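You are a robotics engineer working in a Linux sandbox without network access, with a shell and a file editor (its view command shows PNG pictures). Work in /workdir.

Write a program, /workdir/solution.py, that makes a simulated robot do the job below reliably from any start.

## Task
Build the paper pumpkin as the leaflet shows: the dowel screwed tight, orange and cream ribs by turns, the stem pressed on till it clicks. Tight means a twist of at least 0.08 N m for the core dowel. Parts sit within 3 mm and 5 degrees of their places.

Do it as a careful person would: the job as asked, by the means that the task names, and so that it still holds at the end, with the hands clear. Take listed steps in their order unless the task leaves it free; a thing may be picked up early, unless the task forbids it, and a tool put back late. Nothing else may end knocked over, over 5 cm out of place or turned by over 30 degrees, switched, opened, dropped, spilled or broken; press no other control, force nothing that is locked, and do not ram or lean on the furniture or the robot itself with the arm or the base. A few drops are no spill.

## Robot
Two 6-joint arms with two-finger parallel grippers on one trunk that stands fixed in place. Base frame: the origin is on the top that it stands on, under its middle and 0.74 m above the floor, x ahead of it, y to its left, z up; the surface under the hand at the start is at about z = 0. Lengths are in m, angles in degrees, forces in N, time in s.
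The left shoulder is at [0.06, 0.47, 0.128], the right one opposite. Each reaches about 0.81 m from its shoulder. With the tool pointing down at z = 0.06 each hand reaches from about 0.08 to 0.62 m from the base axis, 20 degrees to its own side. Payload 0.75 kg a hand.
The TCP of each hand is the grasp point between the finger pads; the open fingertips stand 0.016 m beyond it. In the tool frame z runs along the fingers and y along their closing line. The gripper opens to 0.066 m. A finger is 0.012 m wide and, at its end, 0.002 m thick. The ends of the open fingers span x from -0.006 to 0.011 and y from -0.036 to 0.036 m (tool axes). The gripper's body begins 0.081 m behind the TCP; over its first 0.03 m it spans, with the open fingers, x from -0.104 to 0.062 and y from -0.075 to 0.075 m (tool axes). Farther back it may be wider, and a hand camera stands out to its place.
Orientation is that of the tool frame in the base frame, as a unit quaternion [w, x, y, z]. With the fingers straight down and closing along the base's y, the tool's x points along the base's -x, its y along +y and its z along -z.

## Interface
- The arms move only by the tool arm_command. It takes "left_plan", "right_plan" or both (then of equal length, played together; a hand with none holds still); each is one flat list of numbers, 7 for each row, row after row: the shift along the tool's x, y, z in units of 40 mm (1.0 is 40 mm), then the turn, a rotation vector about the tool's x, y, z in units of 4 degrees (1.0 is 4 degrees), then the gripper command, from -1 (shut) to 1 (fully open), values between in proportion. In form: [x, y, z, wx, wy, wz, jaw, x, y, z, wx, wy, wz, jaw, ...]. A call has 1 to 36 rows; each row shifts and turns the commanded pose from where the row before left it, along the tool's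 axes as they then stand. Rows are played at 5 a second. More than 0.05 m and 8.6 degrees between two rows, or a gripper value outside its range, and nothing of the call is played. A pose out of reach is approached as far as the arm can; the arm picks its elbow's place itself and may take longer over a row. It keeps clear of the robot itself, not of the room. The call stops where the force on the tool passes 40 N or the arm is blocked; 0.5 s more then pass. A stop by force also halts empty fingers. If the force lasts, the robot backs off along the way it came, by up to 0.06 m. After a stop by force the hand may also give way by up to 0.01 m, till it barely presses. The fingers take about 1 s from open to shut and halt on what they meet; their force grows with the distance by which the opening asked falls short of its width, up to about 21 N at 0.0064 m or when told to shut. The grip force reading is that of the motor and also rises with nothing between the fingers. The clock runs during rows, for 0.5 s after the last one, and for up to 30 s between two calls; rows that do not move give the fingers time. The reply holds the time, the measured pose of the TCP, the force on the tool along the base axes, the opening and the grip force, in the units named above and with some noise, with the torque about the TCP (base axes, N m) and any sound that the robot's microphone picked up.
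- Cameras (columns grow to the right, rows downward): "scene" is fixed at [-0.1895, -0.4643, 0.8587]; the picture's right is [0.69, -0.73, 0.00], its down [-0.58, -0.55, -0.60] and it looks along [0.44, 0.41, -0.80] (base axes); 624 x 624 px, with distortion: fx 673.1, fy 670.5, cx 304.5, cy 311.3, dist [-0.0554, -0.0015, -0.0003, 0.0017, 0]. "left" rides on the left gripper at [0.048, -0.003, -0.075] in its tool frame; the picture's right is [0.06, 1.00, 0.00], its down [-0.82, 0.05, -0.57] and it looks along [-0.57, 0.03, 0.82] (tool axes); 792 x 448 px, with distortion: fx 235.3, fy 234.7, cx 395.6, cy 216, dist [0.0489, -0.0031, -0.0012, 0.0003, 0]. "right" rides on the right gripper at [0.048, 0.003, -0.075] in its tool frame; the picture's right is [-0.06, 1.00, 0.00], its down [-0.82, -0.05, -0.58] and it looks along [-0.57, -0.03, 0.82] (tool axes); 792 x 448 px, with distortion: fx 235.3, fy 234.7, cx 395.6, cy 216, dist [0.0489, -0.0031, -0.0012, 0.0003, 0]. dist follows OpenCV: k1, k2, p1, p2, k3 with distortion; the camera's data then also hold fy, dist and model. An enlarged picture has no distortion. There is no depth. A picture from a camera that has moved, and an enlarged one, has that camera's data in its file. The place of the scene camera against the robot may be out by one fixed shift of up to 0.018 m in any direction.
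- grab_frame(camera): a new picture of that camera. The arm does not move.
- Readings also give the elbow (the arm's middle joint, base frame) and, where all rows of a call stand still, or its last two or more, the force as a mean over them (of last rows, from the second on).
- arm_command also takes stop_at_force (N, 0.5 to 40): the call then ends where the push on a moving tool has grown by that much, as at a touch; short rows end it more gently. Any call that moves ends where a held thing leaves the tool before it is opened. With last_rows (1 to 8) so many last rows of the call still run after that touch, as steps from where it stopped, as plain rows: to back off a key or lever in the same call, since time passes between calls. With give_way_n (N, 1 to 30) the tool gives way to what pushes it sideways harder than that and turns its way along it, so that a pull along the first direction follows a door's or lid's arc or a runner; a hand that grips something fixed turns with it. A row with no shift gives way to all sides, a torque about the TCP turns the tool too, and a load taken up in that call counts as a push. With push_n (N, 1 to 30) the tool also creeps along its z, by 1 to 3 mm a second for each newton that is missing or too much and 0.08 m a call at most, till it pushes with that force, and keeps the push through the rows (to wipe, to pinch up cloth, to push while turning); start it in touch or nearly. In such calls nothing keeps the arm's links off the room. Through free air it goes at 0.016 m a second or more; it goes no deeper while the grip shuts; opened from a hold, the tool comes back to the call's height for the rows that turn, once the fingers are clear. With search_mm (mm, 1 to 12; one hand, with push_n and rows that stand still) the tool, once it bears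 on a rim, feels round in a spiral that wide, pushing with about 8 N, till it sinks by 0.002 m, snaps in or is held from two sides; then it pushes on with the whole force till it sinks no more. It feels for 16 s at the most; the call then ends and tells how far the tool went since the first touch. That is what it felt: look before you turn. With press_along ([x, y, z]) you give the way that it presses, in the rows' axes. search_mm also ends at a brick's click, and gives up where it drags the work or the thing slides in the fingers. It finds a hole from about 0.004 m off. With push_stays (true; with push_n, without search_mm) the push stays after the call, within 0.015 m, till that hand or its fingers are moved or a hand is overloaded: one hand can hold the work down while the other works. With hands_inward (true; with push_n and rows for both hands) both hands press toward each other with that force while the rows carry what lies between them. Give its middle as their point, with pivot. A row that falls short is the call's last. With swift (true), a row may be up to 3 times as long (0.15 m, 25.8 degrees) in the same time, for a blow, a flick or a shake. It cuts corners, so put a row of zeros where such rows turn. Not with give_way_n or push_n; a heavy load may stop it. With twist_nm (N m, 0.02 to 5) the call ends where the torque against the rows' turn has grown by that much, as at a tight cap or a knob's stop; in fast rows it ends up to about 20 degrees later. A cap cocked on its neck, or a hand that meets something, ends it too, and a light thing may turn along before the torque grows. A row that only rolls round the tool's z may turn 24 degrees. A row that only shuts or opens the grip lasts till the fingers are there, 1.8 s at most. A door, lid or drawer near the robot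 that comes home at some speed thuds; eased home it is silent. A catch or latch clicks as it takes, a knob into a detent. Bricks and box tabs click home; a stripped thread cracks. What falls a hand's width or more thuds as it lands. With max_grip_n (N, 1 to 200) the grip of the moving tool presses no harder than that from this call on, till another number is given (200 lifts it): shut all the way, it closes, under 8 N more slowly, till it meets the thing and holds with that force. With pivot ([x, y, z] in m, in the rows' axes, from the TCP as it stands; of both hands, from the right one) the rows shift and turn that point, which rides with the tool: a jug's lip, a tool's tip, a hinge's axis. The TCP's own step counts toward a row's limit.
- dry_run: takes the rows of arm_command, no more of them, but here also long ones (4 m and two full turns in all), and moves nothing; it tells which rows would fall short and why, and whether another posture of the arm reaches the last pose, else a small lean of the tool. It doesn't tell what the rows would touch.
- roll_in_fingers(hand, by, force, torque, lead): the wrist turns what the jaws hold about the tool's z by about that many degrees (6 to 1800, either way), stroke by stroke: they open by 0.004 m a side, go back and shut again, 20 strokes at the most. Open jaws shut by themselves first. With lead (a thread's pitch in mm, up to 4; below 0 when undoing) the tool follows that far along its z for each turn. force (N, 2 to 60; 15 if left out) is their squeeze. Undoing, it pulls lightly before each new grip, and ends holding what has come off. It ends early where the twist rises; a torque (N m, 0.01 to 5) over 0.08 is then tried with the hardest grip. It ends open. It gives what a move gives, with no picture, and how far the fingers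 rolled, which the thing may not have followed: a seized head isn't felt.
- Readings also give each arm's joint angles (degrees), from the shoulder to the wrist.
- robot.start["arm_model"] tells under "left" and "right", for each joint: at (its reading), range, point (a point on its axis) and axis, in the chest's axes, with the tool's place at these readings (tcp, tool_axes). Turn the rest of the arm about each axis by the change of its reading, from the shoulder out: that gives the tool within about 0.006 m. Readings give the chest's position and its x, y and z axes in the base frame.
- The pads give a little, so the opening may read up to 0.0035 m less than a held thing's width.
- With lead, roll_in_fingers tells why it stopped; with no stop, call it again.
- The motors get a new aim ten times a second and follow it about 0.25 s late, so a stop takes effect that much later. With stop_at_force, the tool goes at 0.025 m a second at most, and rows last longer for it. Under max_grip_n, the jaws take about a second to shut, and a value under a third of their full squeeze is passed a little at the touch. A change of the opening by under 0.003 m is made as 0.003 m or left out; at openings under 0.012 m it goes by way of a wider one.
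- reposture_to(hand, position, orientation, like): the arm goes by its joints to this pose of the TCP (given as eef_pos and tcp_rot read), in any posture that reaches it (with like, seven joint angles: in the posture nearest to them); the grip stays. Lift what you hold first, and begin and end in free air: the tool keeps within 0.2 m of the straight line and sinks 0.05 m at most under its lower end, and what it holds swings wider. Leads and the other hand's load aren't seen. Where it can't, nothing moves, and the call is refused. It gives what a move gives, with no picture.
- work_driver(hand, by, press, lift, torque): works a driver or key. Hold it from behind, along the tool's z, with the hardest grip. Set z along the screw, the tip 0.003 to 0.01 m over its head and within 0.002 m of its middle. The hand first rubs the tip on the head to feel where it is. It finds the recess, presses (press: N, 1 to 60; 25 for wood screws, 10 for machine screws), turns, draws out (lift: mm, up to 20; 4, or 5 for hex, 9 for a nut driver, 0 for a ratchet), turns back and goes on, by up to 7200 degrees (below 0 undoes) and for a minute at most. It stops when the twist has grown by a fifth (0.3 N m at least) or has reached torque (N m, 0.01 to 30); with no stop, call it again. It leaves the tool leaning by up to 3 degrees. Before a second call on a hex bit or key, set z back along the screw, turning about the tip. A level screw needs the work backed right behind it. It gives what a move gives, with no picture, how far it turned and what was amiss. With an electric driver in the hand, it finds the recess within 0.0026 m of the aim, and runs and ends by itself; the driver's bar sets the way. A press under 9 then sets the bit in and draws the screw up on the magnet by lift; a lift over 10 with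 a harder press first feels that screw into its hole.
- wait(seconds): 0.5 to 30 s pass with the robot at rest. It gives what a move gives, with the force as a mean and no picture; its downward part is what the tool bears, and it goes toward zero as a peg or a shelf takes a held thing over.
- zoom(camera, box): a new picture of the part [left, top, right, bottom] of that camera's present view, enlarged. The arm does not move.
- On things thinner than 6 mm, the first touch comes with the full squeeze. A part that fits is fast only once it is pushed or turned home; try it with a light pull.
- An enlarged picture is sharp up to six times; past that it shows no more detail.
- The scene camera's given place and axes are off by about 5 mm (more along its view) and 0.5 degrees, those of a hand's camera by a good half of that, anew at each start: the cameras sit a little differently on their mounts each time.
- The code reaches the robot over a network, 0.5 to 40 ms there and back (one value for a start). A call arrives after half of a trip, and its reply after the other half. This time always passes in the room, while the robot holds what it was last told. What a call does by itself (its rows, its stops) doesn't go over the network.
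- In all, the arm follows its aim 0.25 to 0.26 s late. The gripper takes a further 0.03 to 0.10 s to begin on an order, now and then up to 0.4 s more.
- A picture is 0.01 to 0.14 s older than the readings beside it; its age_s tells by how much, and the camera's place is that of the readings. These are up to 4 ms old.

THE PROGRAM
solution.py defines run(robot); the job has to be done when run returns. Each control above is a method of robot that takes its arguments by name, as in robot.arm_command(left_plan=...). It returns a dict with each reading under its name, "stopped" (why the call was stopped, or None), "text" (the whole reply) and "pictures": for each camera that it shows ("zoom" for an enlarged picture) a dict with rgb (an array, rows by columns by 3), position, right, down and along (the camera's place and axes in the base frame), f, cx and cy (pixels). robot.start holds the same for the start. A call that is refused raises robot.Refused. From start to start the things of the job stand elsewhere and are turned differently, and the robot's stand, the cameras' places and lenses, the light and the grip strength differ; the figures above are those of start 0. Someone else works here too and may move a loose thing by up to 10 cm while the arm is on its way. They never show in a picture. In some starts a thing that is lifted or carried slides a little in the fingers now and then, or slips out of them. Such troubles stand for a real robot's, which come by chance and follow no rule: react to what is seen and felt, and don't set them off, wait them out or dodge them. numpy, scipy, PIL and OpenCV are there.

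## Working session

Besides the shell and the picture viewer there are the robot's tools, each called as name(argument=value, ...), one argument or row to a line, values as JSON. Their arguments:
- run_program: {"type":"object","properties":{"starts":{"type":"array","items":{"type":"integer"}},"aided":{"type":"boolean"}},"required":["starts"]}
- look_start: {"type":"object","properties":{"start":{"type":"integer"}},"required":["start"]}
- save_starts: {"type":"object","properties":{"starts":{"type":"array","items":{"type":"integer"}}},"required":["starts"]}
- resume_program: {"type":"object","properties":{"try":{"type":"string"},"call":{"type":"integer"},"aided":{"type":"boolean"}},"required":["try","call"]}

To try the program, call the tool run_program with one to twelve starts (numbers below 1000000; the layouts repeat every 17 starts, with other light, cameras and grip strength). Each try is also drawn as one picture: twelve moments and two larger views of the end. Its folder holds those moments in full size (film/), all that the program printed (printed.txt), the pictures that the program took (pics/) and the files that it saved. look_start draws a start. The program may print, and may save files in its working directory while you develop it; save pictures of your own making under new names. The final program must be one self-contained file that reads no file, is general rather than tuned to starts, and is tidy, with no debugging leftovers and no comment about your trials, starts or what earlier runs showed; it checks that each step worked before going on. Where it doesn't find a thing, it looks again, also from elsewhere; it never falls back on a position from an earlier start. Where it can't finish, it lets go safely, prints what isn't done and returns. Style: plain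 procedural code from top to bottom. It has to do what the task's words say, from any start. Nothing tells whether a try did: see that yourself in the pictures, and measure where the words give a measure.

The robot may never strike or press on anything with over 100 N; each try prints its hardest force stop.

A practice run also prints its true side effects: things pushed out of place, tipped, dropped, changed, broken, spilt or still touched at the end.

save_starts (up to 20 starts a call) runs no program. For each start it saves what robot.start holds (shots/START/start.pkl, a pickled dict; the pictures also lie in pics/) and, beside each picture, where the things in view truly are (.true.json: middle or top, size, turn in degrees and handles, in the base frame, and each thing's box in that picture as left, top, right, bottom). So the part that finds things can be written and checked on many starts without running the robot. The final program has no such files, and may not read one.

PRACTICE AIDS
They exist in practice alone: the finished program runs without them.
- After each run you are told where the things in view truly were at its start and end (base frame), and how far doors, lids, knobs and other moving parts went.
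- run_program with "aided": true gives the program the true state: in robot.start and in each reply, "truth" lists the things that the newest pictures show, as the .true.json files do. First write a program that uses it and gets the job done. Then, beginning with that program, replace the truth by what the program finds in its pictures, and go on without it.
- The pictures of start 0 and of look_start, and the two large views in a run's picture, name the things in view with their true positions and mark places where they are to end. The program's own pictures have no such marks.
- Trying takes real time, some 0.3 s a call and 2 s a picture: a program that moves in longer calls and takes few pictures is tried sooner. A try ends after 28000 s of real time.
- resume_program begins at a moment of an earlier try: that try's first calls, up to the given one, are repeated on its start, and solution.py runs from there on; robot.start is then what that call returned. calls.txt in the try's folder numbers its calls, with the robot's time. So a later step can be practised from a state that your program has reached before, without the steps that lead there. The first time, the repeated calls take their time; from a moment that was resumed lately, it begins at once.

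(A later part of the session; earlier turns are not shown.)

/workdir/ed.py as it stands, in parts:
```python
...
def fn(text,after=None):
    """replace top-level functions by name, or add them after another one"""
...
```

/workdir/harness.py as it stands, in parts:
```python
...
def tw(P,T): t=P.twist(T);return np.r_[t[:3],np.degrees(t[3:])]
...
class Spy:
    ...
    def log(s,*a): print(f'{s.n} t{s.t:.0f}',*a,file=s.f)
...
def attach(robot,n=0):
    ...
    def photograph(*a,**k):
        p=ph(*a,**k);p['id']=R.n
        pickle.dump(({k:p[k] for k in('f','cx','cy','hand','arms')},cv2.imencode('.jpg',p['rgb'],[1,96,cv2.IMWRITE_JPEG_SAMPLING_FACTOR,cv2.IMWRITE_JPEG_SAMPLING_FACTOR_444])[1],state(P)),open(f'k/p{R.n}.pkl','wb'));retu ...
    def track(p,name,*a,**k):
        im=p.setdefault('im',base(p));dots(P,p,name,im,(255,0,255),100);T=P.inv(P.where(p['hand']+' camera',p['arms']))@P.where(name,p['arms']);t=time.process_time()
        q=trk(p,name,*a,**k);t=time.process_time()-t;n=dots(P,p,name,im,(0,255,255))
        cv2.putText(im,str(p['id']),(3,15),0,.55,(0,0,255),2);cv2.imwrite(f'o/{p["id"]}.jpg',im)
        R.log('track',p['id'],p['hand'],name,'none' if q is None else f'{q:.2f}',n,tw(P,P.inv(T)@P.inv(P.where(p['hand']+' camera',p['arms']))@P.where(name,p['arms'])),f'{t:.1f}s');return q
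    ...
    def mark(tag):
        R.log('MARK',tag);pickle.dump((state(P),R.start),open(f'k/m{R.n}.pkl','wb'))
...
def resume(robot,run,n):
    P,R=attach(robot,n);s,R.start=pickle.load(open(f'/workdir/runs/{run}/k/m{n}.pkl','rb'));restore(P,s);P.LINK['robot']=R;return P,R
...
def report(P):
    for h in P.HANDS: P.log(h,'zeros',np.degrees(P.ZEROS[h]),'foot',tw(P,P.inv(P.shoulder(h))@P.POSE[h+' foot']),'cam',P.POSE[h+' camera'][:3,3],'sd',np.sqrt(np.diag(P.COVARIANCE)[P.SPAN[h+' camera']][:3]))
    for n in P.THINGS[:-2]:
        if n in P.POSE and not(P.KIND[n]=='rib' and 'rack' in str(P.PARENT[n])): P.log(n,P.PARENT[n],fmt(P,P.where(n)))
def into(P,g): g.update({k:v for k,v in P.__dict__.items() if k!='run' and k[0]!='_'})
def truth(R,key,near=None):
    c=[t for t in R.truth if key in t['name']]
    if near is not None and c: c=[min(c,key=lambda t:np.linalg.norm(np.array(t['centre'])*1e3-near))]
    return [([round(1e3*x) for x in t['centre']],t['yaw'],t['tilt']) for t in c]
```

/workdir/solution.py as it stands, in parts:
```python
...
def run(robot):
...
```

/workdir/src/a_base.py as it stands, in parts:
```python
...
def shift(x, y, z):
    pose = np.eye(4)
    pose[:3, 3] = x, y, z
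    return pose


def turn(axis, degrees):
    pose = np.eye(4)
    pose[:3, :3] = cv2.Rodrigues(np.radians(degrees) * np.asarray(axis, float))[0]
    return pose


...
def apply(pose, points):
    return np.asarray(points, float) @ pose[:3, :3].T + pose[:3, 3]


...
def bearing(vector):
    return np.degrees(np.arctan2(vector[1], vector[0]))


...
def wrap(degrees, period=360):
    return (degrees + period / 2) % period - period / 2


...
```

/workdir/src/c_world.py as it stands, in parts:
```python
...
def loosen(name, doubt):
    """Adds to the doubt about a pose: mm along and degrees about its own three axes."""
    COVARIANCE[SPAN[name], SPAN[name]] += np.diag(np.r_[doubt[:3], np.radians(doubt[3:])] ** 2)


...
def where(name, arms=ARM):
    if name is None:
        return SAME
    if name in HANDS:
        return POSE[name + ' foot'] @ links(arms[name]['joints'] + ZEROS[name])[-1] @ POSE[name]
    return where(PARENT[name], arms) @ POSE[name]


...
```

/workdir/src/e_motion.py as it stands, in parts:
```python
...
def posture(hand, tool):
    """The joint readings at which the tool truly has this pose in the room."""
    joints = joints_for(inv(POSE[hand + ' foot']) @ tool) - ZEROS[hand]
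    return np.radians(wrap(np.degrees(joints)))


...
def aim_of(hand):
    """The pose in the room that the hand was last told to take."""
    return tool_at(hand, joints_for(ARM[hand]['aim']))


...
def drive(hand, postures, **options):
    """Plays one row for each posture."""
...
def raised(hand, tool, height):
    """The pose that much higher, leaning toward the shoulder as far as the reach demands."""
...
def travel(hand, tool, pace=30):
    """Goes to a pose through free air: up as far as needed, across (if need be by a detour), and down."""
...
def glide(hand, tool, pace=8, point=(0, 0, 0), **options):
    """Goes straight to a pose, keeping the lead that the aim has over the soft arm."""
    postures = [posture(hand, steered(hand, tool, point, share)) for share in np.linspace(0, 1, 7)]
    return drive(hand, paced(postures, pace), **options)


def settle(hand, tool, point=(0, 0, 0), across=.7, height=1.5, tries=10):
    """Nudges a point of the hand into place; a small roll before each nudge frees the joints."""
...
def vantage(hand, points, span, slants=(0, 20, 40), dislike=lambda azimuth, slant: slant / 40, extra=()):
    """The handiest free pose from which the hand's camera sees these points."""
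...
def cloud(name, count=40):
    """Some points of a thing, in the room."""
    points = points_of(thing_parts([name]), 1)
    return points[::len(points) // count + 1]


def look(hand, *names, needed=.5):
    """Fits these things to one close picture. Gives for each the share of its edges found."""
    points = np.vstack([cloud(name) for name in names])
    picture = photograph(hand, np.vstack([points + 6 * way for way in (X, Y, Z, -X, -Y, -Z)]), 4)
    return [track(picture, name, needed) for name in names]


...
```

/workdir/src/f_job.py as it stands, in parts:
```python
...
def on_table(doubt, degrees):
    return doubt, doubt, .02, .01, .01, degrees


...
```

```bash
cd /workdir && cat src/f_job.py; echo ------; cat solution.py; echo ------; cat harness.py; echo -----; cat ed.py; echo ----; cat show.py
```

```text
# ---------------------------------------------------------------- getting to know the arms and the table

def on_table(doubt, degrees):
    return doubt, doubt, .02, .01, .01, degrees


def begin(robot):
    LINK.update(robot=robot, floor=150)
    POSE.clear()
    for hand in HANDS:
        lens, tool = robot.start['pictures'][hand], reading(robot.start, hand)
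        camera = shift(*1000 * np.array(lens['position']))
        camera[:3, :3] = Rotation.from_matrix(np.transpose([lens['right'], lens['down'], lens['along']])).as_matrix()
        assume(hand + ' foot', None, shoulder(hand), (5, 5, 5, .4, .4, .4))
        assume(hand + ' camera', hand, inv(shoulder(hand) @ tool) @ camera, (3, 3, 5, .35, .35, .35))
        COVARIANCE[SPAN[hand + ' zeros'], SPAN[hand + ' zeros']] = np.diag(np.radians([2, 1, 1, 4, 2, 4]) ** 2)
        ZEROS[hand] = np.zeros(6)
        ARM[hand].update(aim=tool, opening=66)
    note(robot.start)
    assume('pole', None, SAME, np.zeros(6))
    assume('leaflet', None, shift(480, 0, 0), np.zeros(6))
    assume('plinth', None, shift(340, -40, 0), on_table(50, 12))


def stock_rack(hand):
    """Expects a rack, with its parts, on the hand's own side of the table."""
    rack, side = hand + ' rack', HANDS[hand]
    assume(rack, None, shift(340, 255 * side - 45, 0) @ turn(Z, -90), on_table(30, 12))
    for i, rib in enumerate(RIBS[hand]):
        assume(rib, rack, shift(52 * side - 52.4, 43 * (i - 2), RACK_TOP), (.3, .3, .05, 1, .05, .5))
    if hand == 'left':
        assume('dowel', rack, shift(-60, 45, 4), (.5, .5, .1, 1, 1, .01))


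def telling_view(hand, names, boldness):
    """Of some free views of these things, the one whose picture is least certain."""
    around, best = surroundings(hand), []
    while len(best) < 12:
        name = names[RANDOM.integers(len(names))]
        target = apply(where(name), [0, 0, 30])
        home = bearing(shoulder(hand)[:3, 3] - target)
        spin = boldness * RANDOM.uniform(-1, 1, 2)
        tool = viewpoint(hand, target, RANDOM.uniform(270, 370), home + 150 * spin[0], RANDOM.uniform(5, 42),
                         home + 180 + 170 * spin[1])
        if leeway(hand, tool) > 4 and abs(posture(hand, tool)[3]) < 1 and clearance(hand, tool, around) > 35:
            follows = relation(name, hand + ' camera', {hand: {'joints': posture(hand, tool)}})[1]
            doubt = np.sqrt(np.diag(follows @ COVARIANCE @ follows.T) @ [1, 1, 1, 1e4, 1e4, 1e4])
            best.append((doubt / (6 + abs(posture(hand, tool) - ARM[hand]['joints']).max()), tool))
    return max(best, key=lambda pair: pair[0])[1]


def find_rack(hand):
    """Looks for the hand's rack from above. Its row of ribs also fits one place on, so that is tried too."""
    rack = hand + ' rack'
    for attempt in range(5):
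        corners = apply(where(rack), [(x, y, 25) for x, y in rectangle(-110, 110, -110, 110)])
        travel(hand, vantage(hand, corners, 440, (0, 15, 30), lambda azimuth, slant:
                             abs(wrap(azimuth - 140 * attempt)) / 90 + (slant == 0) * 2 if attempt else slant / 30), 40)
        picture = photograph(hand)
        assume(rack, None, POSE[rack], on_table(35, 12))
        if (track(picture, rack, .6) or 0) >= .6:
            trials = []
            for pose in [POSE[rack] @ shift(0, 43 * step, 0) for step in range(-2, 3)]:
                assume(rack, None, pose, on_table(1, .5))
                trials.append((track(picture, rack, 2) or 0, len(trials), pose))
            assume(rack, None, max(trials)[2], on_table(3, 2))
            if (track(picture, rack, .7) or 0) >= .7:
                return
    raise Trouble(f'the {rack} is not to be found')


def calibrate(hand):
    """Learns the arm's errors from views of the plinth and of its rack."""
    known, good = ['plinth'], 0
    for _ in range(24):
        travel(hand, telling_view(hand, known, min(1, .15 + .25 * good)), 40)
        picture = photograph(hand)
        good += max([track(picture, name, .62) or 0 for name in known]) >= .62
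        if good == 3 and len(known) == 1:
            stock_rack(hand)
            find_rack(hand)
            known.append(hand + ' rack')
        if good == 10:
            return
    raise Trouble(f'the {hand} hand does not find the plinth')


def pinch(point, yaw, lean=0, side=0):
    """The tool pose with the fingertips' middle at a point, from above. Its camera lies toward yaw; the
    hand leans toward that by lean, and to the left of it by side."""
    return shift(*point) @ turn(Z, yaw) @ turn(X, -side) @ turn(Y, lean) @ turn(X, 180) @ shift(*-TIP)


def reach_for(hand, name, grasp, opening, rise):
    """Brings the open fingers round a thing from above, looking on the way."""
    ARM[hand]['opening'] = opening
    travel(hand, raised(hand, where(name) @ grasp, rise + 22))
    for height in (rise + 4, 3):
        if (look(hand, name)[0] or 0) < .5 and height > rise:
            raise Trouble(f'the {name} is not where it was')
        glide(hand, shift(0, 0, height) @ where(name) @ grasp)
        settle(hand, shift(0, 0, height if height > rise else 0) @ where(name) @ grasp, TIP, 1.5 if height > rise else .7)


def grip(hand, name, force=200):
    set_jaws(hand, 0, max_grip_n=force)
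    pose = inv(where(hand)) @ where(name)
    assume(name, hand, pose, (1, 1, 1, 1.5, 1.5, 1.5))


def run(robot):
    begin(robot)
    park('right')
    for hand in HANDS:
        calibrate(hand)
        park(hand)
------
import sys;sys.path.insert(0,'/workdir')
from harness import *
def run(robot):
    P,R=attach(robot);into(P,globals())
    P.run(R);LINK['floor']=0;mark('cal');report(P)
    h='right';W=where('plinth');G=inv(W)@pinch(apply(W,[0,0,24]),60)
    reach_for(h,'plinth',G,24,10);log('miss',tw(inv(where('plinth')@G)@where(h)));grip(h,'plinth');log('width',ARM[h]['width'])
    glide(h,shift(0,0,22)@where(h));look(h,'plinth');log(fmt(where('plinth')),truth(R,'plinth'),ARM[h]['force'])
    T=where(h);T[:2,3]+=[230,-10]-where('plinth')[:2,3];glide(h,T,10);loosen('plinth',(1,1,1,3,3,3));look(h,'plinth');log(fmt(where('plinth')),truth(R,'plinth'))
    for i in range(4):
        if where('plinth')[2,3]>.7: glide(h,shift(0,0,-where('plinth')[2,3]-1)@where(h),4)
    W=where('plinth');set_jaws(h,30);assume('plinth',None,shift(*W[:2,3],0)@turn(Z,bearing(W[:3,0])),on_table(2,3));glide(h,shift(0,0,90)@where(h),15);set_jaws(h,66);look(h,'plinth');log(fmt(where('plinth')),truth(R,'plinth'))
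    c=apply(where('plinth'),[0,0,50])
    travel(h,vantage(h,c[None],260,(60,),lambda az,sl:abs(wrap(az+100))/20));look(h,'plinth');mark('plinth')
    h='left';rib='orange rib 1';G=pinch([42,0,78],180);loosen(rib,(.3,.3,.1,1,.1,1))
    reach_for(h,rib,G,20,24);look(h,rib);log('miss',tw(inv(where(rib)@G)@where(h)));mark('atrib');grip(h,rib);log('width',ARM[h]['width'],tw(POSE[rib]@G));T=where(h)
    for z in(4,8,12,16,20,30):
        glide(h,shift(0,0,z)@T,3,[0,0,80]);log(z,tw(inv(T@shift(0,0,80))@where(h)@shift(0,0,80)),ARM[h]['force']);P.photograph(h);log(truth(R,'orange',where(h)[:3,3]),truth(R,'dowel'))
    look(h,rib);log(tw(POSE[rib]@G))
    k=min(range(10),key=lambda k:abs(wrap(bearing(where('plinth')[:3,0])+36*k-170)));goal=where('plinth')@turn(Z,36*k)@shift(0,0,20)
    travel(h,shift(0,0,40)@goal@inv(POSE[rib]));look(h,'plinth',rib);look('right','plinth',rib);log(tw(POSE[rib]@G))
    P.photograph('right',apply(where(rib),[[10,0,5],[70,0,-20],[10,0,-20]]));mark('above')
------
"""development harness: builds the program from src/, logs and draws"""
import os
for k in('OMP_NUM_THREADS','OPENBLAS_NUM_THREADS'):os.environ[k]='1'
import sys,glob,types,pickle,time,copy,traceback,numpy as np,cv2
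cv2.setNumThreads(1)
np.set_printoptions(precision=2,suppress=True,linewidth=200)
def source(): return ''.join(open(f).read() for f in sorted(glob.glob('/workdir/src/*.py')))
def load(src=None):
    P=types.ModuleType('P');P.SRC=src or source();exec(compile(P.SRC,'prog.py','exec'),P.__dict__);return P
def fmt(P,T): return f"[{T[0,3]:.1f} {T[1,3]:.1f} {T[2,3]:.1f} | yaw {P.bearing(T[:3,0]):.1f} tilt {P.tilt(T):.1f}]"
def tw(P,T): t=P.twist(T);return np.r_[t[:3],np.degrees(t[3:])]
def state(P): return copy.deepcopy(dict(POSE=P.POSE,PARENT=P.PARENT,ZEROS=P.ZEROS,ARM=P.ARM,COV=P.COVARIANCE,LINK={k:v for k,v in P.LINK.items() if k!='robot'},rng=P.RANDOM.bit_generator.state))
def restore(P,s):
    s=copy.deepcopy(s)
    for k in('POSE','PARENT','ZEROS','ARM'): getattr(P,k).clear();getattr(P,k).update(s[k])
    P.COVARIANCE[:]=s['COV'];P.LINK.update(s['LINK']);P.RANDOM.bit_generator.state=s['rng']
def base(p): return np.clip(p['rgb'][...,::-1]*(215/np.percentile(p['rgb'],97)),0,255).astype(np.uint8).copy()
def dots(P,p,name,im,col,most=400):
    E=P.outline_in(p,name,most);V=P.inv(P.where(p['hand']+' camera',p['arms']))@P.where(name,p['arms'])
    for u in P.pixels(p,P.apply(V,E[:,:3])): cv2.circle(im,(int(u[0]*16),int(u[1]*16)),10,col,-1,cv2.LINE_AA,4)
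    return len(E)
class Spy:
    def __init__(s,robot,P,n=0): s.r=robot;s.P=P;s.n=n;s.start=robot.start;s.Refused=robot.Refused;s.t=0;s.truth={};s.f=open('log.txt','w',buffering=1);s.last=None
    def log(s,*a): print(f'{s.n} t{s.t:.0f}',*a,file=s.f)
    def __getattr__(s,name):
        def f(**a):
            s.n+=1
            try: r=getattr(s.r,name)(**a)
            except Exception as e: s.log('REFUSED',name,e);raise
            s.t=r.get('time',s.t);s.last=r
            if r.get('truth'): s.truth=r['truth']
            if name!='zoom':
                x=[l for l in r['text'].split('\n') if not l.startswith(('time:','left_','right_','chest ','left joints','right joints'))]
                if x: s.log('TEXT',name,' / '.join(x))
            return r
        return f
def attach(robot,n=0):
    P=load();open('prog.py','w').write(P.SRC);R=Spy(robot,P,n);P.log=R.log;P.fmt=lambda T:fmt(P,T);P.tw=lambda T:tw(P,T)
    for d in('o','k'):os.makedirs(d,exist_ok=True)
    ph,trk=P.photograph,P.track
    def photograph(*a,**k):
        p=ph(*a,**k);p['id']=R.n
        pickle.dump(({k:p[k] for k in('f','cx','cy','hand','arms')},cv2.imencode('.jpg',p['rgb'],[1,96,cv2.IMWRITE_JPEG_SAMPLING_FACTOR,cv2.IMWRITE_JPEG_SAMPLING_FACTOR_444])[1],state(P)),open(f'k/p{R.n}.pkl','wb'));return p
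    def track(p,name,*a,**k):
        im=p.setdefault('im',base(p));dots(P,p,name,im,(255,0,255),100);T=P.inv(P.where(p['hand']+' camera',p['arms']))@P.where(name,p['arms']);t=time.process_time()
        q=trk(p,name,*a,**k);t=time.process_time()-t;n=dots(P,p,name,im,(0,255,255))
        cv2.putText(im,str(p['id']),(3,15),0,.55,(0,0,255),2);cv2.imwrite(f'o/{p["id"]}.jpg',im)
        R.log('track',p['id'],p['hand'],name,'none' if q is None else f'{q:.2f}',n,tw(P,P.inv(T)@P.inv(P.where(p['hand']+' camera',p['arms']))@P.where(name,p['arms'])),f'{t:.1f}s');return q
    P.photograph,P.track=photograph,track
    def mark(tag):
        R.log('MARK',tag);pickle.dump((state(P),R.start),open(f'k/m{R.n}.pkl','wb'))
    P.mark=mark
    return P,R
def resume(robot,run,n):
    P,R=attach(robot,n);s,R.start=pickle.load(open(f'/workdir/runs/{run}/k/m{n}.pkl','rb'));restore(P,s);P.LINK['robot']=R;return P,R
def picture(P,run,n,st=True):
    p,j,s=pickle.load(open(glob.glob(f'/workdir/runs/{run}/k/p{n}.pkl')[0],'rb'))
    if st:restore(P,s)
    p['rgb']=cv2.imdecode(j,1);p['id']=n;return P.develop(p)
def report(P):
    for h in P.HANDS: P.log(h,'zeros',np.degrees(P.ZEROS[h]),'foot',tw(P,P.inv(P.shoulder(h))@P.POSE[h+' foot']),'cam',P.POSE[h+' camera'][:3,3],'sd',np.sqrt(np.diag(P.COVARIANCE)[P.SPAN[h+' camera']][:3]))
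    for n in P.THINGS[:-2]:
        if n in P.POSE and not(P.KIND[n]=='rib' and 'rack' in str(P.PARENT[n])): P.log(n,P.PARENT[n],fmt(P,P.where(n)))
def into(P,g): g.update({k:v for k,v in P.__dict__.items() if k!='run' and k[0]!='_'})
def truth(R,key,near=None):
    c=[t for t in R.truth if key in t['name']]
    if near is not None and c: c=[min(c,key=lambda t:np.linalg.norm(np.array(t['centre'])*1e3-near))]
    return [([round(1e3*x) for x in t['centre']],t['yaw'],t['tilt']) for t in c]
-----
import glob,re
def sub(a,b):
    fs=[f for f in glob.glob('/workdir/src/*.py') if a in open(f).read()]
    assert len(fs)==1 and open(fs[0]).read().count(a)==1,(len(fs),a)
    s=open(fs[0]).read();open(fs[0],'w').write(s.replace(a,b))
def fn(text,after=None):
    """replace top-level functions by name, or add them after another one"""
    for t in re.split(r'\n\n\n(?=def )',text.strip('\n')):
        name=re.match(r'def (\w+)',t)[1]
        for key in(name,after):
            pat=re.compile(r'^def %s\(.*?(?=\n\n\n|\n*\Z)'%key,re.S|re.M)
            fs=[f for f in glob.glob('/workdir/src/*.py') if pat.search(open(f).read())]
            if fs:
                s=open(fs[0]).read();open(fs[0],'w').write(pat.sub(lambda m:t if key==name else m[0]+'\n\n\n'+t,s,1));break
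        else: raise Exception('where to put '+name)
        after=name
def rm(name):
    pat=re.compile(r'^def %s\(.*?(\n\n\n|\Z)'%name,re.S|re.M)
    for f in glob.glob('/workdir/src/*.py'): s=open(f).read();open(f,'w').write(pat.sub('',s,1))
----
# show.py run cols scale ids... (raw pictures; id with suffix o = overlay)
from harness import *
run,cols,sc=sys.argv[1],int(sys.argv[2]),float(sys.argv[3]);ims=[]
for a in sys.argv[4:]:
    if '_' in a: run=a;continue
    d=glob.glob(f'runs/{run}')[0]
    if a.endswith('o') and os.path.exists(f'{d}/o/{a[:-1]}.jpg'): im=cv2.imread(f'{d}/o/{a[:-1]}.jpg')
    else: a=a.rstrip('o');im=base({'rgb':cv2.imdecode(pickle.load(open(f'{d}/k/p{a}.pkl','rb'))[1],1)});cv2.putText(im,a,(3,15),0,.55,(0,0,255),2)
    im=cv2.copyMakeBorder(im,0,9,0,9,0)[:448,:792]
    ims.append(cv2.resize(im,None,fx=sc,fy=sc,interpolation=cv2.INTER_AREA))
while len(ims)%cols:ims.append(ims[0]*0)
if os.path.exists('v/a.png'):os.remove('v/a.png')
cv2.imwrite('v/a.png',np.vstack([np.hstack(ims[i:i+cols]) for i in range(0,len(ims),cols)]))
```

View /workdir/start0/pics/000_scene.png

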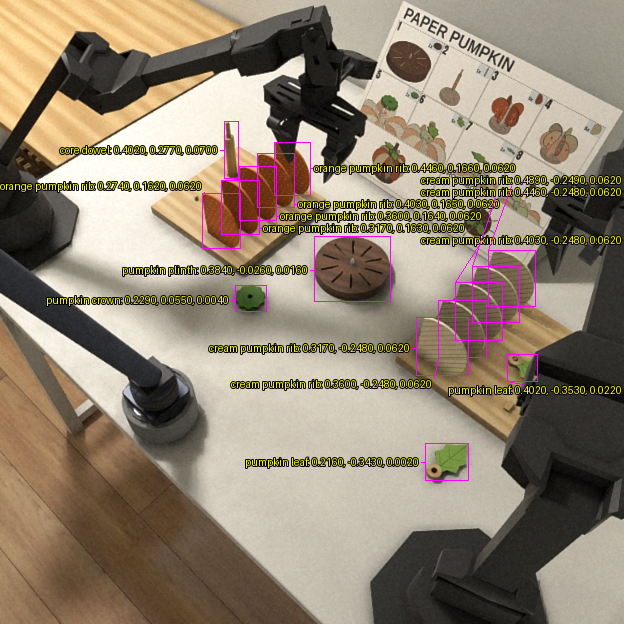

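```bash
cd /workdir && tail -30 runs/016_start0/log.txt | cut -c1-220; ls runs | tail -20; ls
```

```text
31 t60 track 31 right plinth 0.96 389 [ 0.38 -0.13  0.04 -0.1   0.34  0.08] 0.1s
33 t63 track 33 right right rack 0.68 337 [ 5.   12.8   0.32  0.    0.02 -0.9 ] 0.3s
33 t63 track 33 right right rack 0.32 347 [ 0.  0. -0. -0. -0. -0.] 0.1s
33 t63 track 33 right right rack 0.53 350 [ 0.  0. -0. -0. -0. -0.] 0.1s
33 t63 track 33 right right rack 0.69 337 [ 0.  0. -0. -0. -0. -0.] 0.1s
33 t63 track 33 right right rack 0.90 355 [ 0. -0.  0. -0. -0. -0.] 0.1s
33 t63 track 33 right right rack 0.79 283 [ 0.  0. -0. -0. -0. -0.] 0.1s
33 t63 track 33 right right rack 0.90 354 [-0.   -0.19  0.09 -0.08  0.04  0.01] 0.1s
35 t66 track 35 right plinth 0.92 51 [3.01 1.84 1.76 0.19 0.18 0.02] 0.0s
35 t66 track 35 right right rack 0.83 337 [-1.66  0.4   0.21 -0.14 -0.11  0.22] 0.0s
37 t69 track 37 right plinth 0.91 300 [-0.28 -0.68 -0.4  -0.07  0.01 -0.05] 0.0s
37 t69 track 37 right right rack 0.92 359 [ 0.53  0.1   0.7   0.04 -0.08  0.03] 0.1s
39 t75 track 39 right plinth 0.96 197 [-0.54  0.64  1.08  0.15  0.08  0.07] 0.0s
39 t75 track 39 right right rack 0.82 342 [-0.02 -0.08 -0.1   0.06  0.03 -0.05] 0.1s
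41 t78 track 41 right plinth none 0 [ 0. -0.  0.  0. -0.  0.] 0.0s
41 t78 track 41 right right rack 0.92 349 [-0.56 -0.25  0.12  0.04  0.13 -0.07] 0.0s
43 t83 track 43 right plinth none 0 [ 0. -0. -0. -0.  0.  0.] 0.0s
43 t83 track 43 right right rack 0.85 337 [ 0.12  0.52 -0.09  0.01  0.01 -0.04] 0.0s
45 t86 track 45 right plinth 0.90 354 [ 0.24 -1.02 -0.26 -0.15 -0.01 -0.05] 0.0s
45 t86 track 45 right right rack 0.88 369 [-0.14  0.21 -0.44  0.07  0.09  0.05] 0.0s
47 t92 track 47 right plinth 0.94 343 [ 0.22  0.3   0.19  0.02 -0.05  0.03] 0.0s
47 t92 track 47 right right rack 0.94 68 [ 0.04 -0.08  0.07 -0.   -0.01 -0.01] 0.0s
48 t97 MARK cal
48 t97 left zeros [ 0.96 -0.43 -0.25 -3.12  0.92 -1.94] foot [-3.74 -1.32 -0.89 -0.32  0.47  0.04] cam [ 40.98  -1.1  -69.98] sd [0.33 0.23 0.41]
48 t97 right zeros [ 0.01 -0.3   0.28 -0.01 -1.94 -2.96] foot [-11.01  -5.36   0.57   0.05   0.27   0.  ] cam [ 49.44   4.89 -75.08] sd [0.38 0.26 0.35]
48 t97 plinth None [378.8 -30.9 -0.0 | yaw 1.6 tilt 0.0]
48 t97 left rack None [353.3 212.1 0.0 | yaw -88.6 tilt 0.0]
48 t97 right rack None [397.1 -305.3 0.0 | yaw -90.4 tilt 0.0]
48 t97 dowel left rack [396.9 273.2 4.0 | yaw -88.6 tilt 0.0]
50 t101 track 50 right plinth 0.04 400 [ 0.  0.  0.  0. -0. -0.] 0.0s
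006_start0
007_start3
008_start2
009_start2
010_start2
010_start3
011_start2
012_start0
012_start12
013_start2
013_start3
013_start4
013_start5
013_start6
013_start7
014_start2
014_start3
014_start4
015_start4
016_start0
__pycache__
an1.py
an10.py
an11.py
an12.py
an2.py
an3.py
an4.py
an5.py
an6.py
an7.py
an8.py
an9.py
cam.py
dev.py
ed.py
harness.py
kin.py
models.py
mont.py
pics
plot.py
runs
shots
show.py
solution.py
src
start0
t1.py
v
vis.py
```

```bash
cd /workdir && python - <<'E'
from ed import *
fn('''
def reach_for(hand, name, grasp, opening, rise):
    """Brings the open fingers round a thing from above, looking on the way."""
    for _ in range(4):
        ARM[hand]['opening'] = opening
        travel(hand, raised(hand, where(name) @ grasp, rise + 22))
        if (look(hand, name)[0] or 0) >= .5:
            break
        ARM[hand]['opening'] = 66
        travel(hand, vantage(hand, cloud(name), 300))
        loosen(name, on_table(50, 3))
        track(photograph(hand), name, .6)
    for height in (rise + 4, 3):
        look(hand, name)
        glide(hand, shift(0, 0, height) @ where(name) @ grasp)
        settle(hand, shift(0, 0, height if height > rise else 0) @ where(name) @ grasp, TIP, 1.5 if height > rise else .7)
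''')
E
python - <<'E'
s=open('/workdir/solution.py').read()
s=s.replace("""    P,R=attach(robot);into(P,globals())
    P.run(R);LINK['floor']=0;mark('cal');report(P)
""","""    P,R=resume(robot,'016_start0',48);into(P,globals());LINK['floor']=0
""")
open('/workdir/solution.py','w').write(s)
E
```

```text
(no output)
```

resume_program(
  try="016_start0",
  call=48,
  aided=true,
)

```text
start 0: the program crashed; ended at 125 s after 25 calls; force stops 0; side effects: pumpkin plinth is still touched; picture: runs/017_start0/film.png
truly, at the start (base frame, m): pumpkin plinth middle [0.384, -0.026, 0.016], turned -70.0 degrees; orange pumpkin rib middle [0.274, 0.162, 0.062], turned -89.0 degrees; cream pumpkin rib middle [0.317, -0.248, 0.062], turned -90.0 degrees; orange pumpkin rib middle [0.317, 0.163, 0.062], turned -89.0 degrees; cream pumpkin rib middle [0.36, -0.248, 0.062], turned -90.0 degrees; orange pumpkin rib middle [0.36, 0.164, 0.062], turned -89.0 degrees; cream pumpkin rib middle [0.403, -0.248, 0.062], turned -90.0 degrees; orange pumpkin rib middle [0.403, 0.165, 0.062], turned -89.0 degrees; cream pumpkin rib middle [0.446, -0.248, 0.062], turned -90.0 degrees; orange pumpkin rib middle [0.446, 0.166, 0.062], turned -89.0 degrees; cream pumpkin rib middle [0.489, -0.249, 0.062], turned -90.0 degrees; pumpkin crown middle [0.229, 0.055, 0.004], turned -142.0 degrees; pumpkin leaf middle [0.216, -0.343, 0.002], turned -9.0 degrees; pumpkin leaf middle [0.402, -0.353, 0.022], turned -90.0 degrees; core dowel middle [0.402, 0.277, 0.07], turned 91.0 degrees; pumpkin stem middle [0.495, -0.436, 0.01], turned 177.0 degrees
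truly, at the end (base frame, m): pumpkin plinth middle [0.399, -0.027, 0.019], turned -71.0 degrees; orange pumpkin rib middle [0.274, 0.162, 0.062], turned -89.0 degrees; cream pumpkin rib middle [0.317, -0.248, 0.062], turned -90.0 degrees; orange pumpkin rib middle [0.317, 0.163, 0.062], turned -89.0 degrees; cream pumpkin rib middle [0.36, -0.248, 0.062], turned -90.0 degrees; orange pumpkin rib middle [0.36, 0.164, 0.062], turned -89.0 degrees; cream pumpkin rib middle [0.403, -0.248, 0.062], turned -90.0 degrees; orange pumpkin rib middle [0.403, 0.165, 0.062], turned -89.0 degrees; cream pumpkin rib middle [0.446, -0.248, 0.062], turned -90.0 degrees; orange pumpkin rib middle [0.446, 0.166, 0.062], turned -89.0 degrees; cream pumpkin rib middle [0.489, -0.249, 0.062], turned -90.0 degrees; pumpkin crown middle [0.229, 0.055, 0.004], turned -142.0 degrees; pumpkin leaf middle [0.216, -0.343, 0.002], turned -9.0 degrees; pumpkin leaf middle [0.402, -0.353, 0.022], turned -90.0 degrees; core dowel middle [0.402, 0.277, 0.07], turned 91.0 degrees; pumpkin stem middle [0.495, -0.436, 0.01], turned 177.0 degrees
Traceback (most recent call last):
  File "solution.py", line 8, in run
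    T=where(h);T[:2,3]+=[230,-10]-where('plinth')[:2,3];glide(h,T,10);loosen('plinth',(1,1,1,3,3,3));look(h,'plinth');log(fmt(where('plinth')),truth(R,'plinth'))
                                                        ~~~~~^^^^^^^^
  File "prog.py", line 695, in glide
    return drive(hand, paced(postures, pace), **options)
  File "prog.py", line 606, in drive
    raise Trouble(f'the {hand} arm fell short')
P.Trouble: the right arm fell short
```

```bash
cd /workdir && cat runs/017_start0/log.txt | cut -c1-420; cat runs/017_start0/calls.txt | tail -28 | cut -c1-200; python show.py 017_start0 2 .7 50o 52o 54o 70o
```

```text
50 t101 track 50 right plinth 0.04 399 [ 0. -0.  0. -0.  0. -0.] 0.0s
52 t104 track 52 right plinth 0.97 377 [60.6  -4.41 -0.16 -0.02  0.01 -1.22] 0.4s
54 t107 track 54 right plinth 0.94 399 [ 0.22 -0.59  0.53  0.01 -0.03  0.02] 0.0s
55 t107 track 55 right plinth 0.93 399 [-0.01  0.    0.05 -0.02 -0.01  0.  ] 0.0s
63 t114 track 63 right plinth 0.92 399 [-0.2   0.12  0.34  0.02  0.01  0.01] 0.0s
68 t119 miss [ 0.56 -0.19 -1.46  0.14 -0.17  0.24]
69 t120 width 4.8999999999999995
71 t122 track 71 right plinth 0.96 399 [-0.08  0.11  0.16 -0.09 -0.06  0.09] 0.1s
71 t122 [439.2 -34.4 18.9 | yaw 0.5 tilt 0.2] [([445, -29, 35], -72.0, 0)] [-7.  -7.5 -5. ]
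72 t124 TEXT arm_command right hand out of reach, approached as far as the arm can: row 6 (row 6: joint 6 at its end (1 is at the shoulder); short by 0.012 m and 1.0 degrees)
46 91.7 s arm_command
47 91.7 s zoom
48 96.6 s arm_command
49 101.3 s arm_command
50 101.4 s zoom
51 103.8 s arm_command
52 103.8 s zoom
53 107.0 s arm_command
54 107.0 s zoom
55 107.1 s zoom
56 108.5 s arm_command
57 109.5 s arm_command
58 110.4 s arm_command
59 111.3 s arm_command
60 112.2 s arm_command
61 113.2 s arm_command
62 114.2 s arm_command
63 114.2 s zoom
64 115.5 s arm_command
65 116.4 s arm_command
66 117.3 s arm_command
67 118.3 s arm_command
68 119.3 s arm_command
69 120.5 s arm_command
70 121.8 s arm_command
71 121.8 s zoom
72 123.9 s arm_command
73 124.7 s reposture_toTraceback (most recent call last):
  File "/workdir/show.py", line 8, in <module>
    else: a=a.rstrip('o');im=base({'rgb':cv2.imdecode(pickle.load(open(f'{d}/k/p{a}.pkl','rb'))[1],1)});cv2.putText(im,a,(3,15),0,.55,(0,0,255),2)
                                                                  ~~~~^^^^^^^^^^^^^^^^^^^^^^^^
FileNotFoundError: [Errno 2] No such file or directory: 'runs/017_start0/k/p70.pkl'
```

```bash
cd /workdir && sed -i 's/apply(W,\[0,0,24\]),60)/apply(W,[0,0,24]),240)/' solution.py
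```

```text
(no output)
```

resume_program(
  try="016_start0",
  call=48,
  aided=true,
)

```text
start 0: the program ran to its end; ended at 148 s after 49 calls; force stops 0; side effects: rib orange0 is still touched; picture: runs/018_start0/film.png
truly, at the start (base frame, m): pumpkin plinth middle [0.384, -0.026, 0.016], turned -70.0 degrees; orange pumpkin rib middle [0.274, 0.162, 0.062], turned -89.0 degrees; cream pumpkin rib middle [0.317, -0.248, 0.062], turned -90.0 degrees; orange pumpkin rib middle [0.317, 0.163, 0.062], turned -89.0 degrees; cream pumpkin rib middle [0.36, -0.248, 0.062], turned -90.0 degrees; orange pumpkin rib middle [0.36, 0.164, 0.062], turned -89.0 degrees; cream pumpkin rib middle [0.403, -0.248, 0.062], turned -90.0 degrees; orange pumpkin rib middle [0.403, 0.165, 0.062], turned -89.0 degrees; cream pumpkin rib middle [0.446, -0.248, 0.062], turned -90.0 degrees; orange pumpkin rib middle [0.446, 0.166, 0.062], turned -89.0 degrees; cream pumpkin rib middle [0.489, -0.249, 0.062], turned -90.0 degrees; pumpkin crown middle [0.229, 0.055, 0.004], turned -142.0 degrees; pumpkin leaf middle [0.216, -0.343, 0.002], turned -9.0 degrees; pumpkin leaf middle [0.402, -0.353, 0.022], turned -90.0 degrees; core dowel middle [0.402, 0.277, 0.07], turned 91.0 degrees; pumpkin stem middle [0.495, -0.436, 0.01], turned 177.0 degrees
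truly, at the end (base frame, m): pumpkin plinth middle [0.238, -0.007, 0.016], turned -73.0 degrees; orange pumpkin rib middle [0.186, -0.003, 0.105], turned 180.0 degrees; cream pumpkin rib middle [0.317, -0.248, 0.062], turned -90.0 degrees; orange pumpkin rib middle [0.317, 0.164, 0.062], turned -89.0 degrees; cream pumpkin rib middle [0.36, -0.248, 0.062], turned -90.0 degrees; orange pumpkin rib middle [0.36, 0.165, 0.062], turned -89.0 degrees; cream pumpkin rib middle [0.403, -0.248, 0.062], turned -90.0 degrees; orange pumpkin rib middle [0.402, 0.165, 0.062], turned -89.0 degrees; cream pumpkin rib middle [0.446, -0.248, 0.062], turned -90.0 degrees; orange pumpkin rib middle [0.445, 0.166, 0.062], turned -89.0 degrees; cream pumpkin rib middle [0.489, -0.249, 0.062], turned -90.0 degrees; pumpkin crown middle [0.208, 0.073, 0.004], turned 177.0 degrees; pumpkin leaf middle [0.216, -0.343, 0.002], turned -9.0 degrees; pumpkin leaf middle [0.402, -0.353, 0.022], turned -90.0 degrees; core dowel middle [0.402, 0.278, 0.07], turned 91.0 degrees; pumpkin stem middle [0.495, -0.436, 0.01], turned 177.0 degrees
```

```bash
cd /workdir && cat runs/018_start0/log.txt | cut -c1-220
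```

```text
50 t101 track 50 right plinth 0.06 400 [ 0.  0.  0.  0.  0. -0.] 0.0s
52 t104 track 52 right plinth 0.95 358 [61.66 -5.47 -0.15 -0.02  0.01 -1.08] 0.2s
54 t106 track 54 right plinth 0.91 399 [-0.36 -0.37  0.72  0.    0.06  0.13] 0.0s
55 t106 track 55 right plinth 0.91 399 [-0.03 -0.02  0.02 -0.02  0.04  0.02] 0.0s
57 t108 track 57 right plinth 0.93 399 [-0.41 -0.15  0.05 -0.03  0.06  0.  ] 0.0s
58 t109 miss [-0.03 -0.41 -1.28 -0.    0.21 -0.02]
59 t110 width 4.8999999999999995
61 t112 track 61 right plinth 0.94 400 [ 0.39  0.26  0.17  0.97 -0.5  -0.66] 0.1s
61 t112 [435.4 -39.4 0.1 | yaw 0.0 tilt 0.4] [([441, -35, 16], -72.0, 0)] [10.9 11.7 -1.8]
63 t117 track 63 right plinth 0.93 399 [ 0.12  0.72  0.18  1.36 -0.16 -1.13] 0.1s
63 t117 [232.6 -12.3 0.5 | yaw -0.8 tilt 0.4] [([238, -7, 16], -73.0, 0)]
67 t122 track 67 right plinth 0.96 400 [-0.27  0.66 -0.15 -0.04 -0.01 -0.07] 0.1s
67 t122 [232.4 -11.9 -0.0 | yaw -0.8 tilt 0.0] [([238, -7, 16], -73.0, 0)]
69 t125 track 69 right plinth 0.95 400 [ 0.15 -0.43 -0.44 -0.06 -0.02  0.01] 0.1s
69 t125 MARK plinth
71 t129 track 71 left orange rib 1 0.80 249 [ 0.36  0.32  0.06  0.02 -0.08  0.02] 0.1s
72 t129 track 72 left orange rib 1 0.81 249 [-0.01  0.01  0.09  0.02 -0.04 -0.  ] 0.0s
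76 t132 track 76 left orange rib 1 0.97 155 [-0.03 -0.09  0.07 -0.01 -0.06  0.01] 0.1s
79 t135 track 79 left orange rib 1 0.98 237 [ 0.01 -0.25  0.12 -0.09 -0.04 -0.08] 0.0s
79 t135 miss [-0.2  -0.24  0.37 -0.14  0.04 -0.05]
79 t135 MARK atrib
80 t136 width 2.1 [ 0.49  0.04 -0.5   0.1  -0.04  0.09]
81 t137 4 [ 0.64 -0.41  0.01  0.    0.16  0.08] [-0.2  0.2  0.1]
82 t137 [([274, 162, 62], -89.0, 0)] [([402, 277, 70], 91.0, 0)]
83 t138 8 [ 2.34 -1.86 -4.13  0.42  0.73 -0.18] [-1.7  3.4 -4.4]
84 t138 [([273, 163, 66], -89.0, 0)] [([402, 278, 70], 91.0, 0)]
85 t140 12 [ 2.01 -1.73 -7.38  0.66  0.8  -0.05] [-1.4  0.3 -5.3]
86 t140 [([273, 163, 69], -89.0, 0)] [([402, 278, 70], 91.0, 0)]
87 t141 16 [  0.13   0.   -13.85   0.28   0.21  -0.02] [-0.2  0.  -6.2]
88 t141 [([275, 162, 75], -89.0, 0)] [([402, 278, 70], 91.0, 0)]
89 t142 20 [ -0.91   1.28 -21.39  -0.34  -0.45   0.02] [ 2.5 -5.3 -2.7]
90 t142 [([275, 161, 83], -89.0, 1)] [([402, 278, 70], 91.0, 0)]
91 t144 30 [  1.41  -0.59 -28.33   0.16   0.19   0.03] [ 0.1  0.7 -5.7]
92 t144 [([274, 163, 90], -89.0, 0)] [([402, 278, 70], 91.0, 0)]
93 t144 track 93 left orange rib 1 0.99 96 [ 0.69  0.25  1.04  0.08 -0.6   0.02] 0.1s
93 t144 [ 0.77  0.17 -1.9   0.02 -0.64  0.05]
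95 t148 track 95 left plinth 0.85 360 [ 0.03 -0.24  0.79 -0.08  0.01  0.02] 0.0s
95 t148 track 95 left orange rib 1 0.99 89 [ 0.01 -0.02 -0.06 -0.01  0.02  0.02] 0.0s
96 t148 track 96 right plinth 0.95 399 [-0.12 -0.09 -0.03 -0.01 -0.01  0.03] 0.0s
96 t148 track 96 right orange rib 1 0.80 240 [ 0.18  0.31 -1.34 -0.04  0.06  0.29] 0.1s
96 t148 [ 0.65  0.3  -1.09 -0.08 -0.62 -0.06]
97 t148 MARK above
```

```bash
cd /workdir && python show.py 018_start0 2 .9 79o 95o 96o 97
```

```text
(no output)
```

View /workdir/v/a.png

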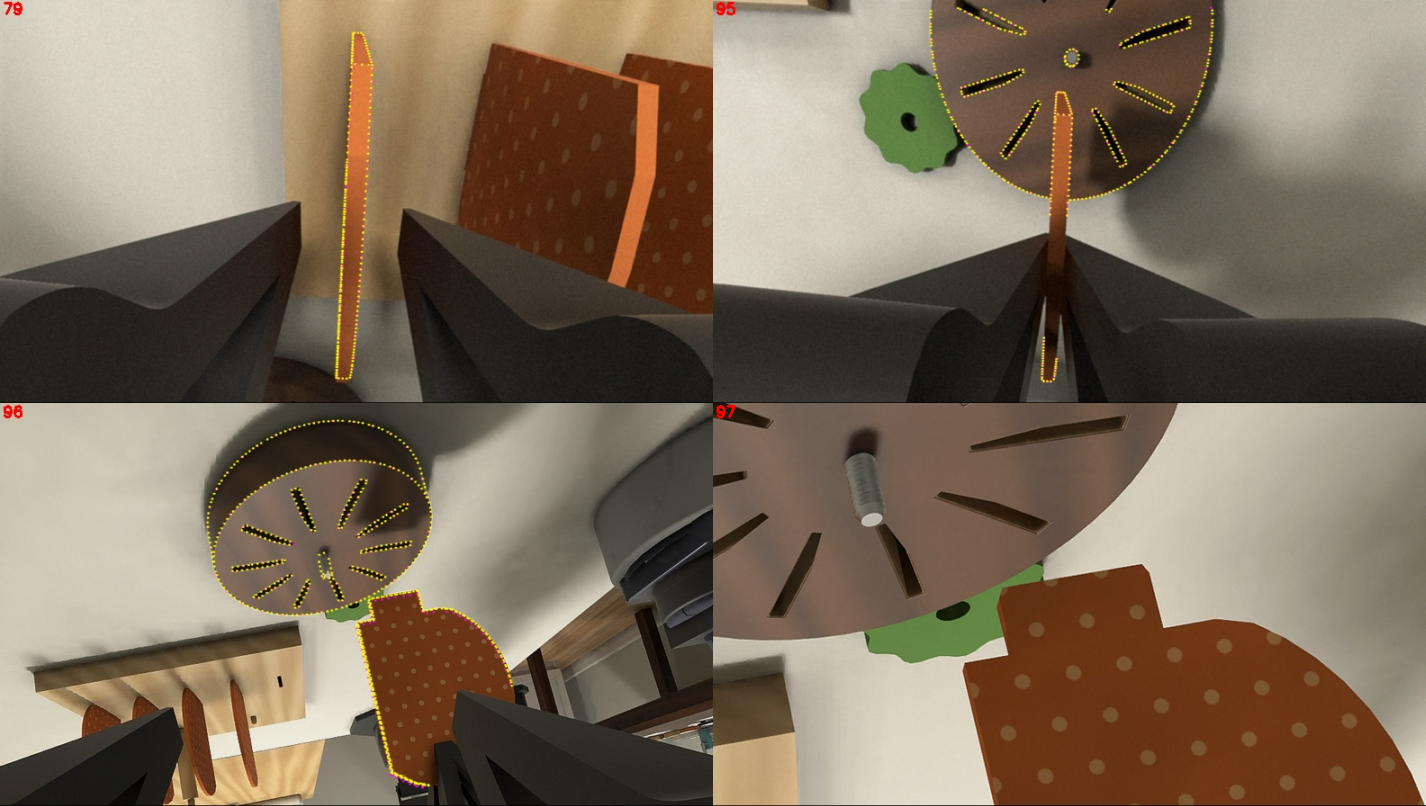

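```bash
cd /workdir && cat > solution.py <<'E'
import sys;sys.path.insert(0,'/workdir')
from harness import *
def run(robot):
    P,R=resume(robot,'018_start0',97);into(P,globals())
    h='left';rib='orange rib 1'
    k=min(range(10),key=lambda k:abs(wrap(bearing(where('plinth')[:3,0])+36*k-170)))
    goal=lambda:where('plinth')@turn(Z,36*k)@shift(0,0,20)
    tab=np.array([37.5,0,-13])
    def err():
        D=inv(goal())@where(rib);return np.r_[apply(D,tab)-tab,tw(D)[3:]]
    def lead(): return apply(aim_of(h)@POSE[rib],tab)-apply(where(rib),tab)
    def see():
        loosen(rib,(.3,.1,.3,.2,.5,.2));loosen('plinth',on_table(.5,.5));photo=P.photograph('right',np.vstack([cloud('plinth'),cloud(rib)]));P.track(photo,'plinth');P.track(photo,rib)
    for dy in (0,1.2,-1.2,2.2,-2.2):
        pt=apply(POSE[rib],tab);T=lambda z:goal()@shift(0,dy,z)@inv(POSE[rib])
        glide(h,T(24),8,pt);ok=settle(h,T(17),pt,.5,2.5);log('dy',dy,ok,err(),lead())
        for i in range(7):
            drive(h,[posture(h,shift(0,0,-d)@aim_of(h)) for d in (2,4)]);log('  down',err(),lead(),ARM[h]['force'])
            if err()[2]<.3: break
        see();log('  seen',err())
        for i in range(6):
            if err()[2]<28: drive(h,[posture(h,shift(0,0,d)@aim_of(h)) for d in (4,8,12,16)]);log('  up',err(),lead(),ARM[h]['force'])
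        see();log(truth(R,'plinth'))
E
```

```text
(no output)
```

resume_program(
  try="018_start0",
  call=97,
  aided=true,
)

```text
start 0: the program ran to its end; ended at 237 s after 96 calls; force stops 0; side effects: rib orange0 is still touched; picture: runs/019_start0/film.png
truly, at the start (base frame, m): pumpkin plinth middle [0.384, -0.026, 0.016], turned -70.0 degrees; orange pumpkin rib middle [0.274, 0.162, 0.062], turned -89.0 degrees; cream pumpkin rib middle [0.317, -0.248, 0.062], turned -90.0 degrees; orange pumpkin rib middle [0.317, 0.163, 0.062], turned -89.0 degrees; cream pumpkin rib middle [0.36, -0.248, 0.062], turned -90.0 degrees; orange pumpkin rib middle [0.36, 0.164, 0.062], turned -89.0 degrees; cream pumpkin rib middle [0.403, -0.248, 0.062], turned -90.0 degrees; orange pumpkin rib middle [0.403, 0.165, 0.062], turned -89.0 degrees; cream pumpkin rib middle [0.446, -0.248, 0.062], turned -90.0 degrees; orange pumpkin rib middle [0.446, 0.166, 0.062], turned -89.0 degrees; cream pumpkin rib middle [0.489, -0.249, 0.062], turned -90.0 degrees; pumpkin crown middle [0.229, 0.055, 0.004], turned -142.0 degrees; pumpkin leaf middle [0.216, -0.343, 0.002], turned -9.0 degrees; pumpkin leaf middle [0.402, -0.353, 0.022], turned -90.0 degrees; core dowel middle [0.402, 0.277, 0.07], turned 91.0 degrees; pumpkin stem middle [0.495, -0.436, 0.01], turned 177.0 degrees
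truly, at the end (base frame, m): pumpkin plinth middle [0.237, -0.005, 0.016], turned -75.0 degrees; orange pumpkin rib middle [0.186, 0.0, 0.094], turned 178.0 degrees; cream pumpkin rib middle [0.317, -0.248, 0.062], turned -90.0 degrees; orange pumpkin rib middle [0.317, 0.164, 0.062], turned -89.0 degrees; cream pumpkin rib middle [0.36, -0.248, 0.062], turned -90.0 degrees; orange pumpkin rib middle [0.36, 0.165, 0.062], turned -89.0 degrees; cream pumpkin rib middle [0.403, -0.248, 0.062], turned -90.0 degrees; orange pumpkin rib middle [0.402, 0.165, 0.062], turned -89.0 degrees; cream pumpkin rib middle [0.446, -0.248, 0.062], turned -90.0 degrees; orange pumpkin rib middle [0.445, 0.166, 0.062], turned -89.0 degrees; cream pumpkin rib middle [0.489, -0.249, 0.062], turned -90.0 degrees; pumpkin crown middle [0.207, 0.076, 0.004], turned 179.0 degrees; pumpkin leaf middle [0.216, -0.343, 0.002], turned -9.0 degrees; pumpkin leaf middle [0.402, -0.353, 0.022], turned -90.0 degrees; core dowel middle [0.402, 0.278, 0.07], turned 91.0 degrees; pumpkin stem middle [0.495, -0.436, 0.01], turned 177.0 degrees
```

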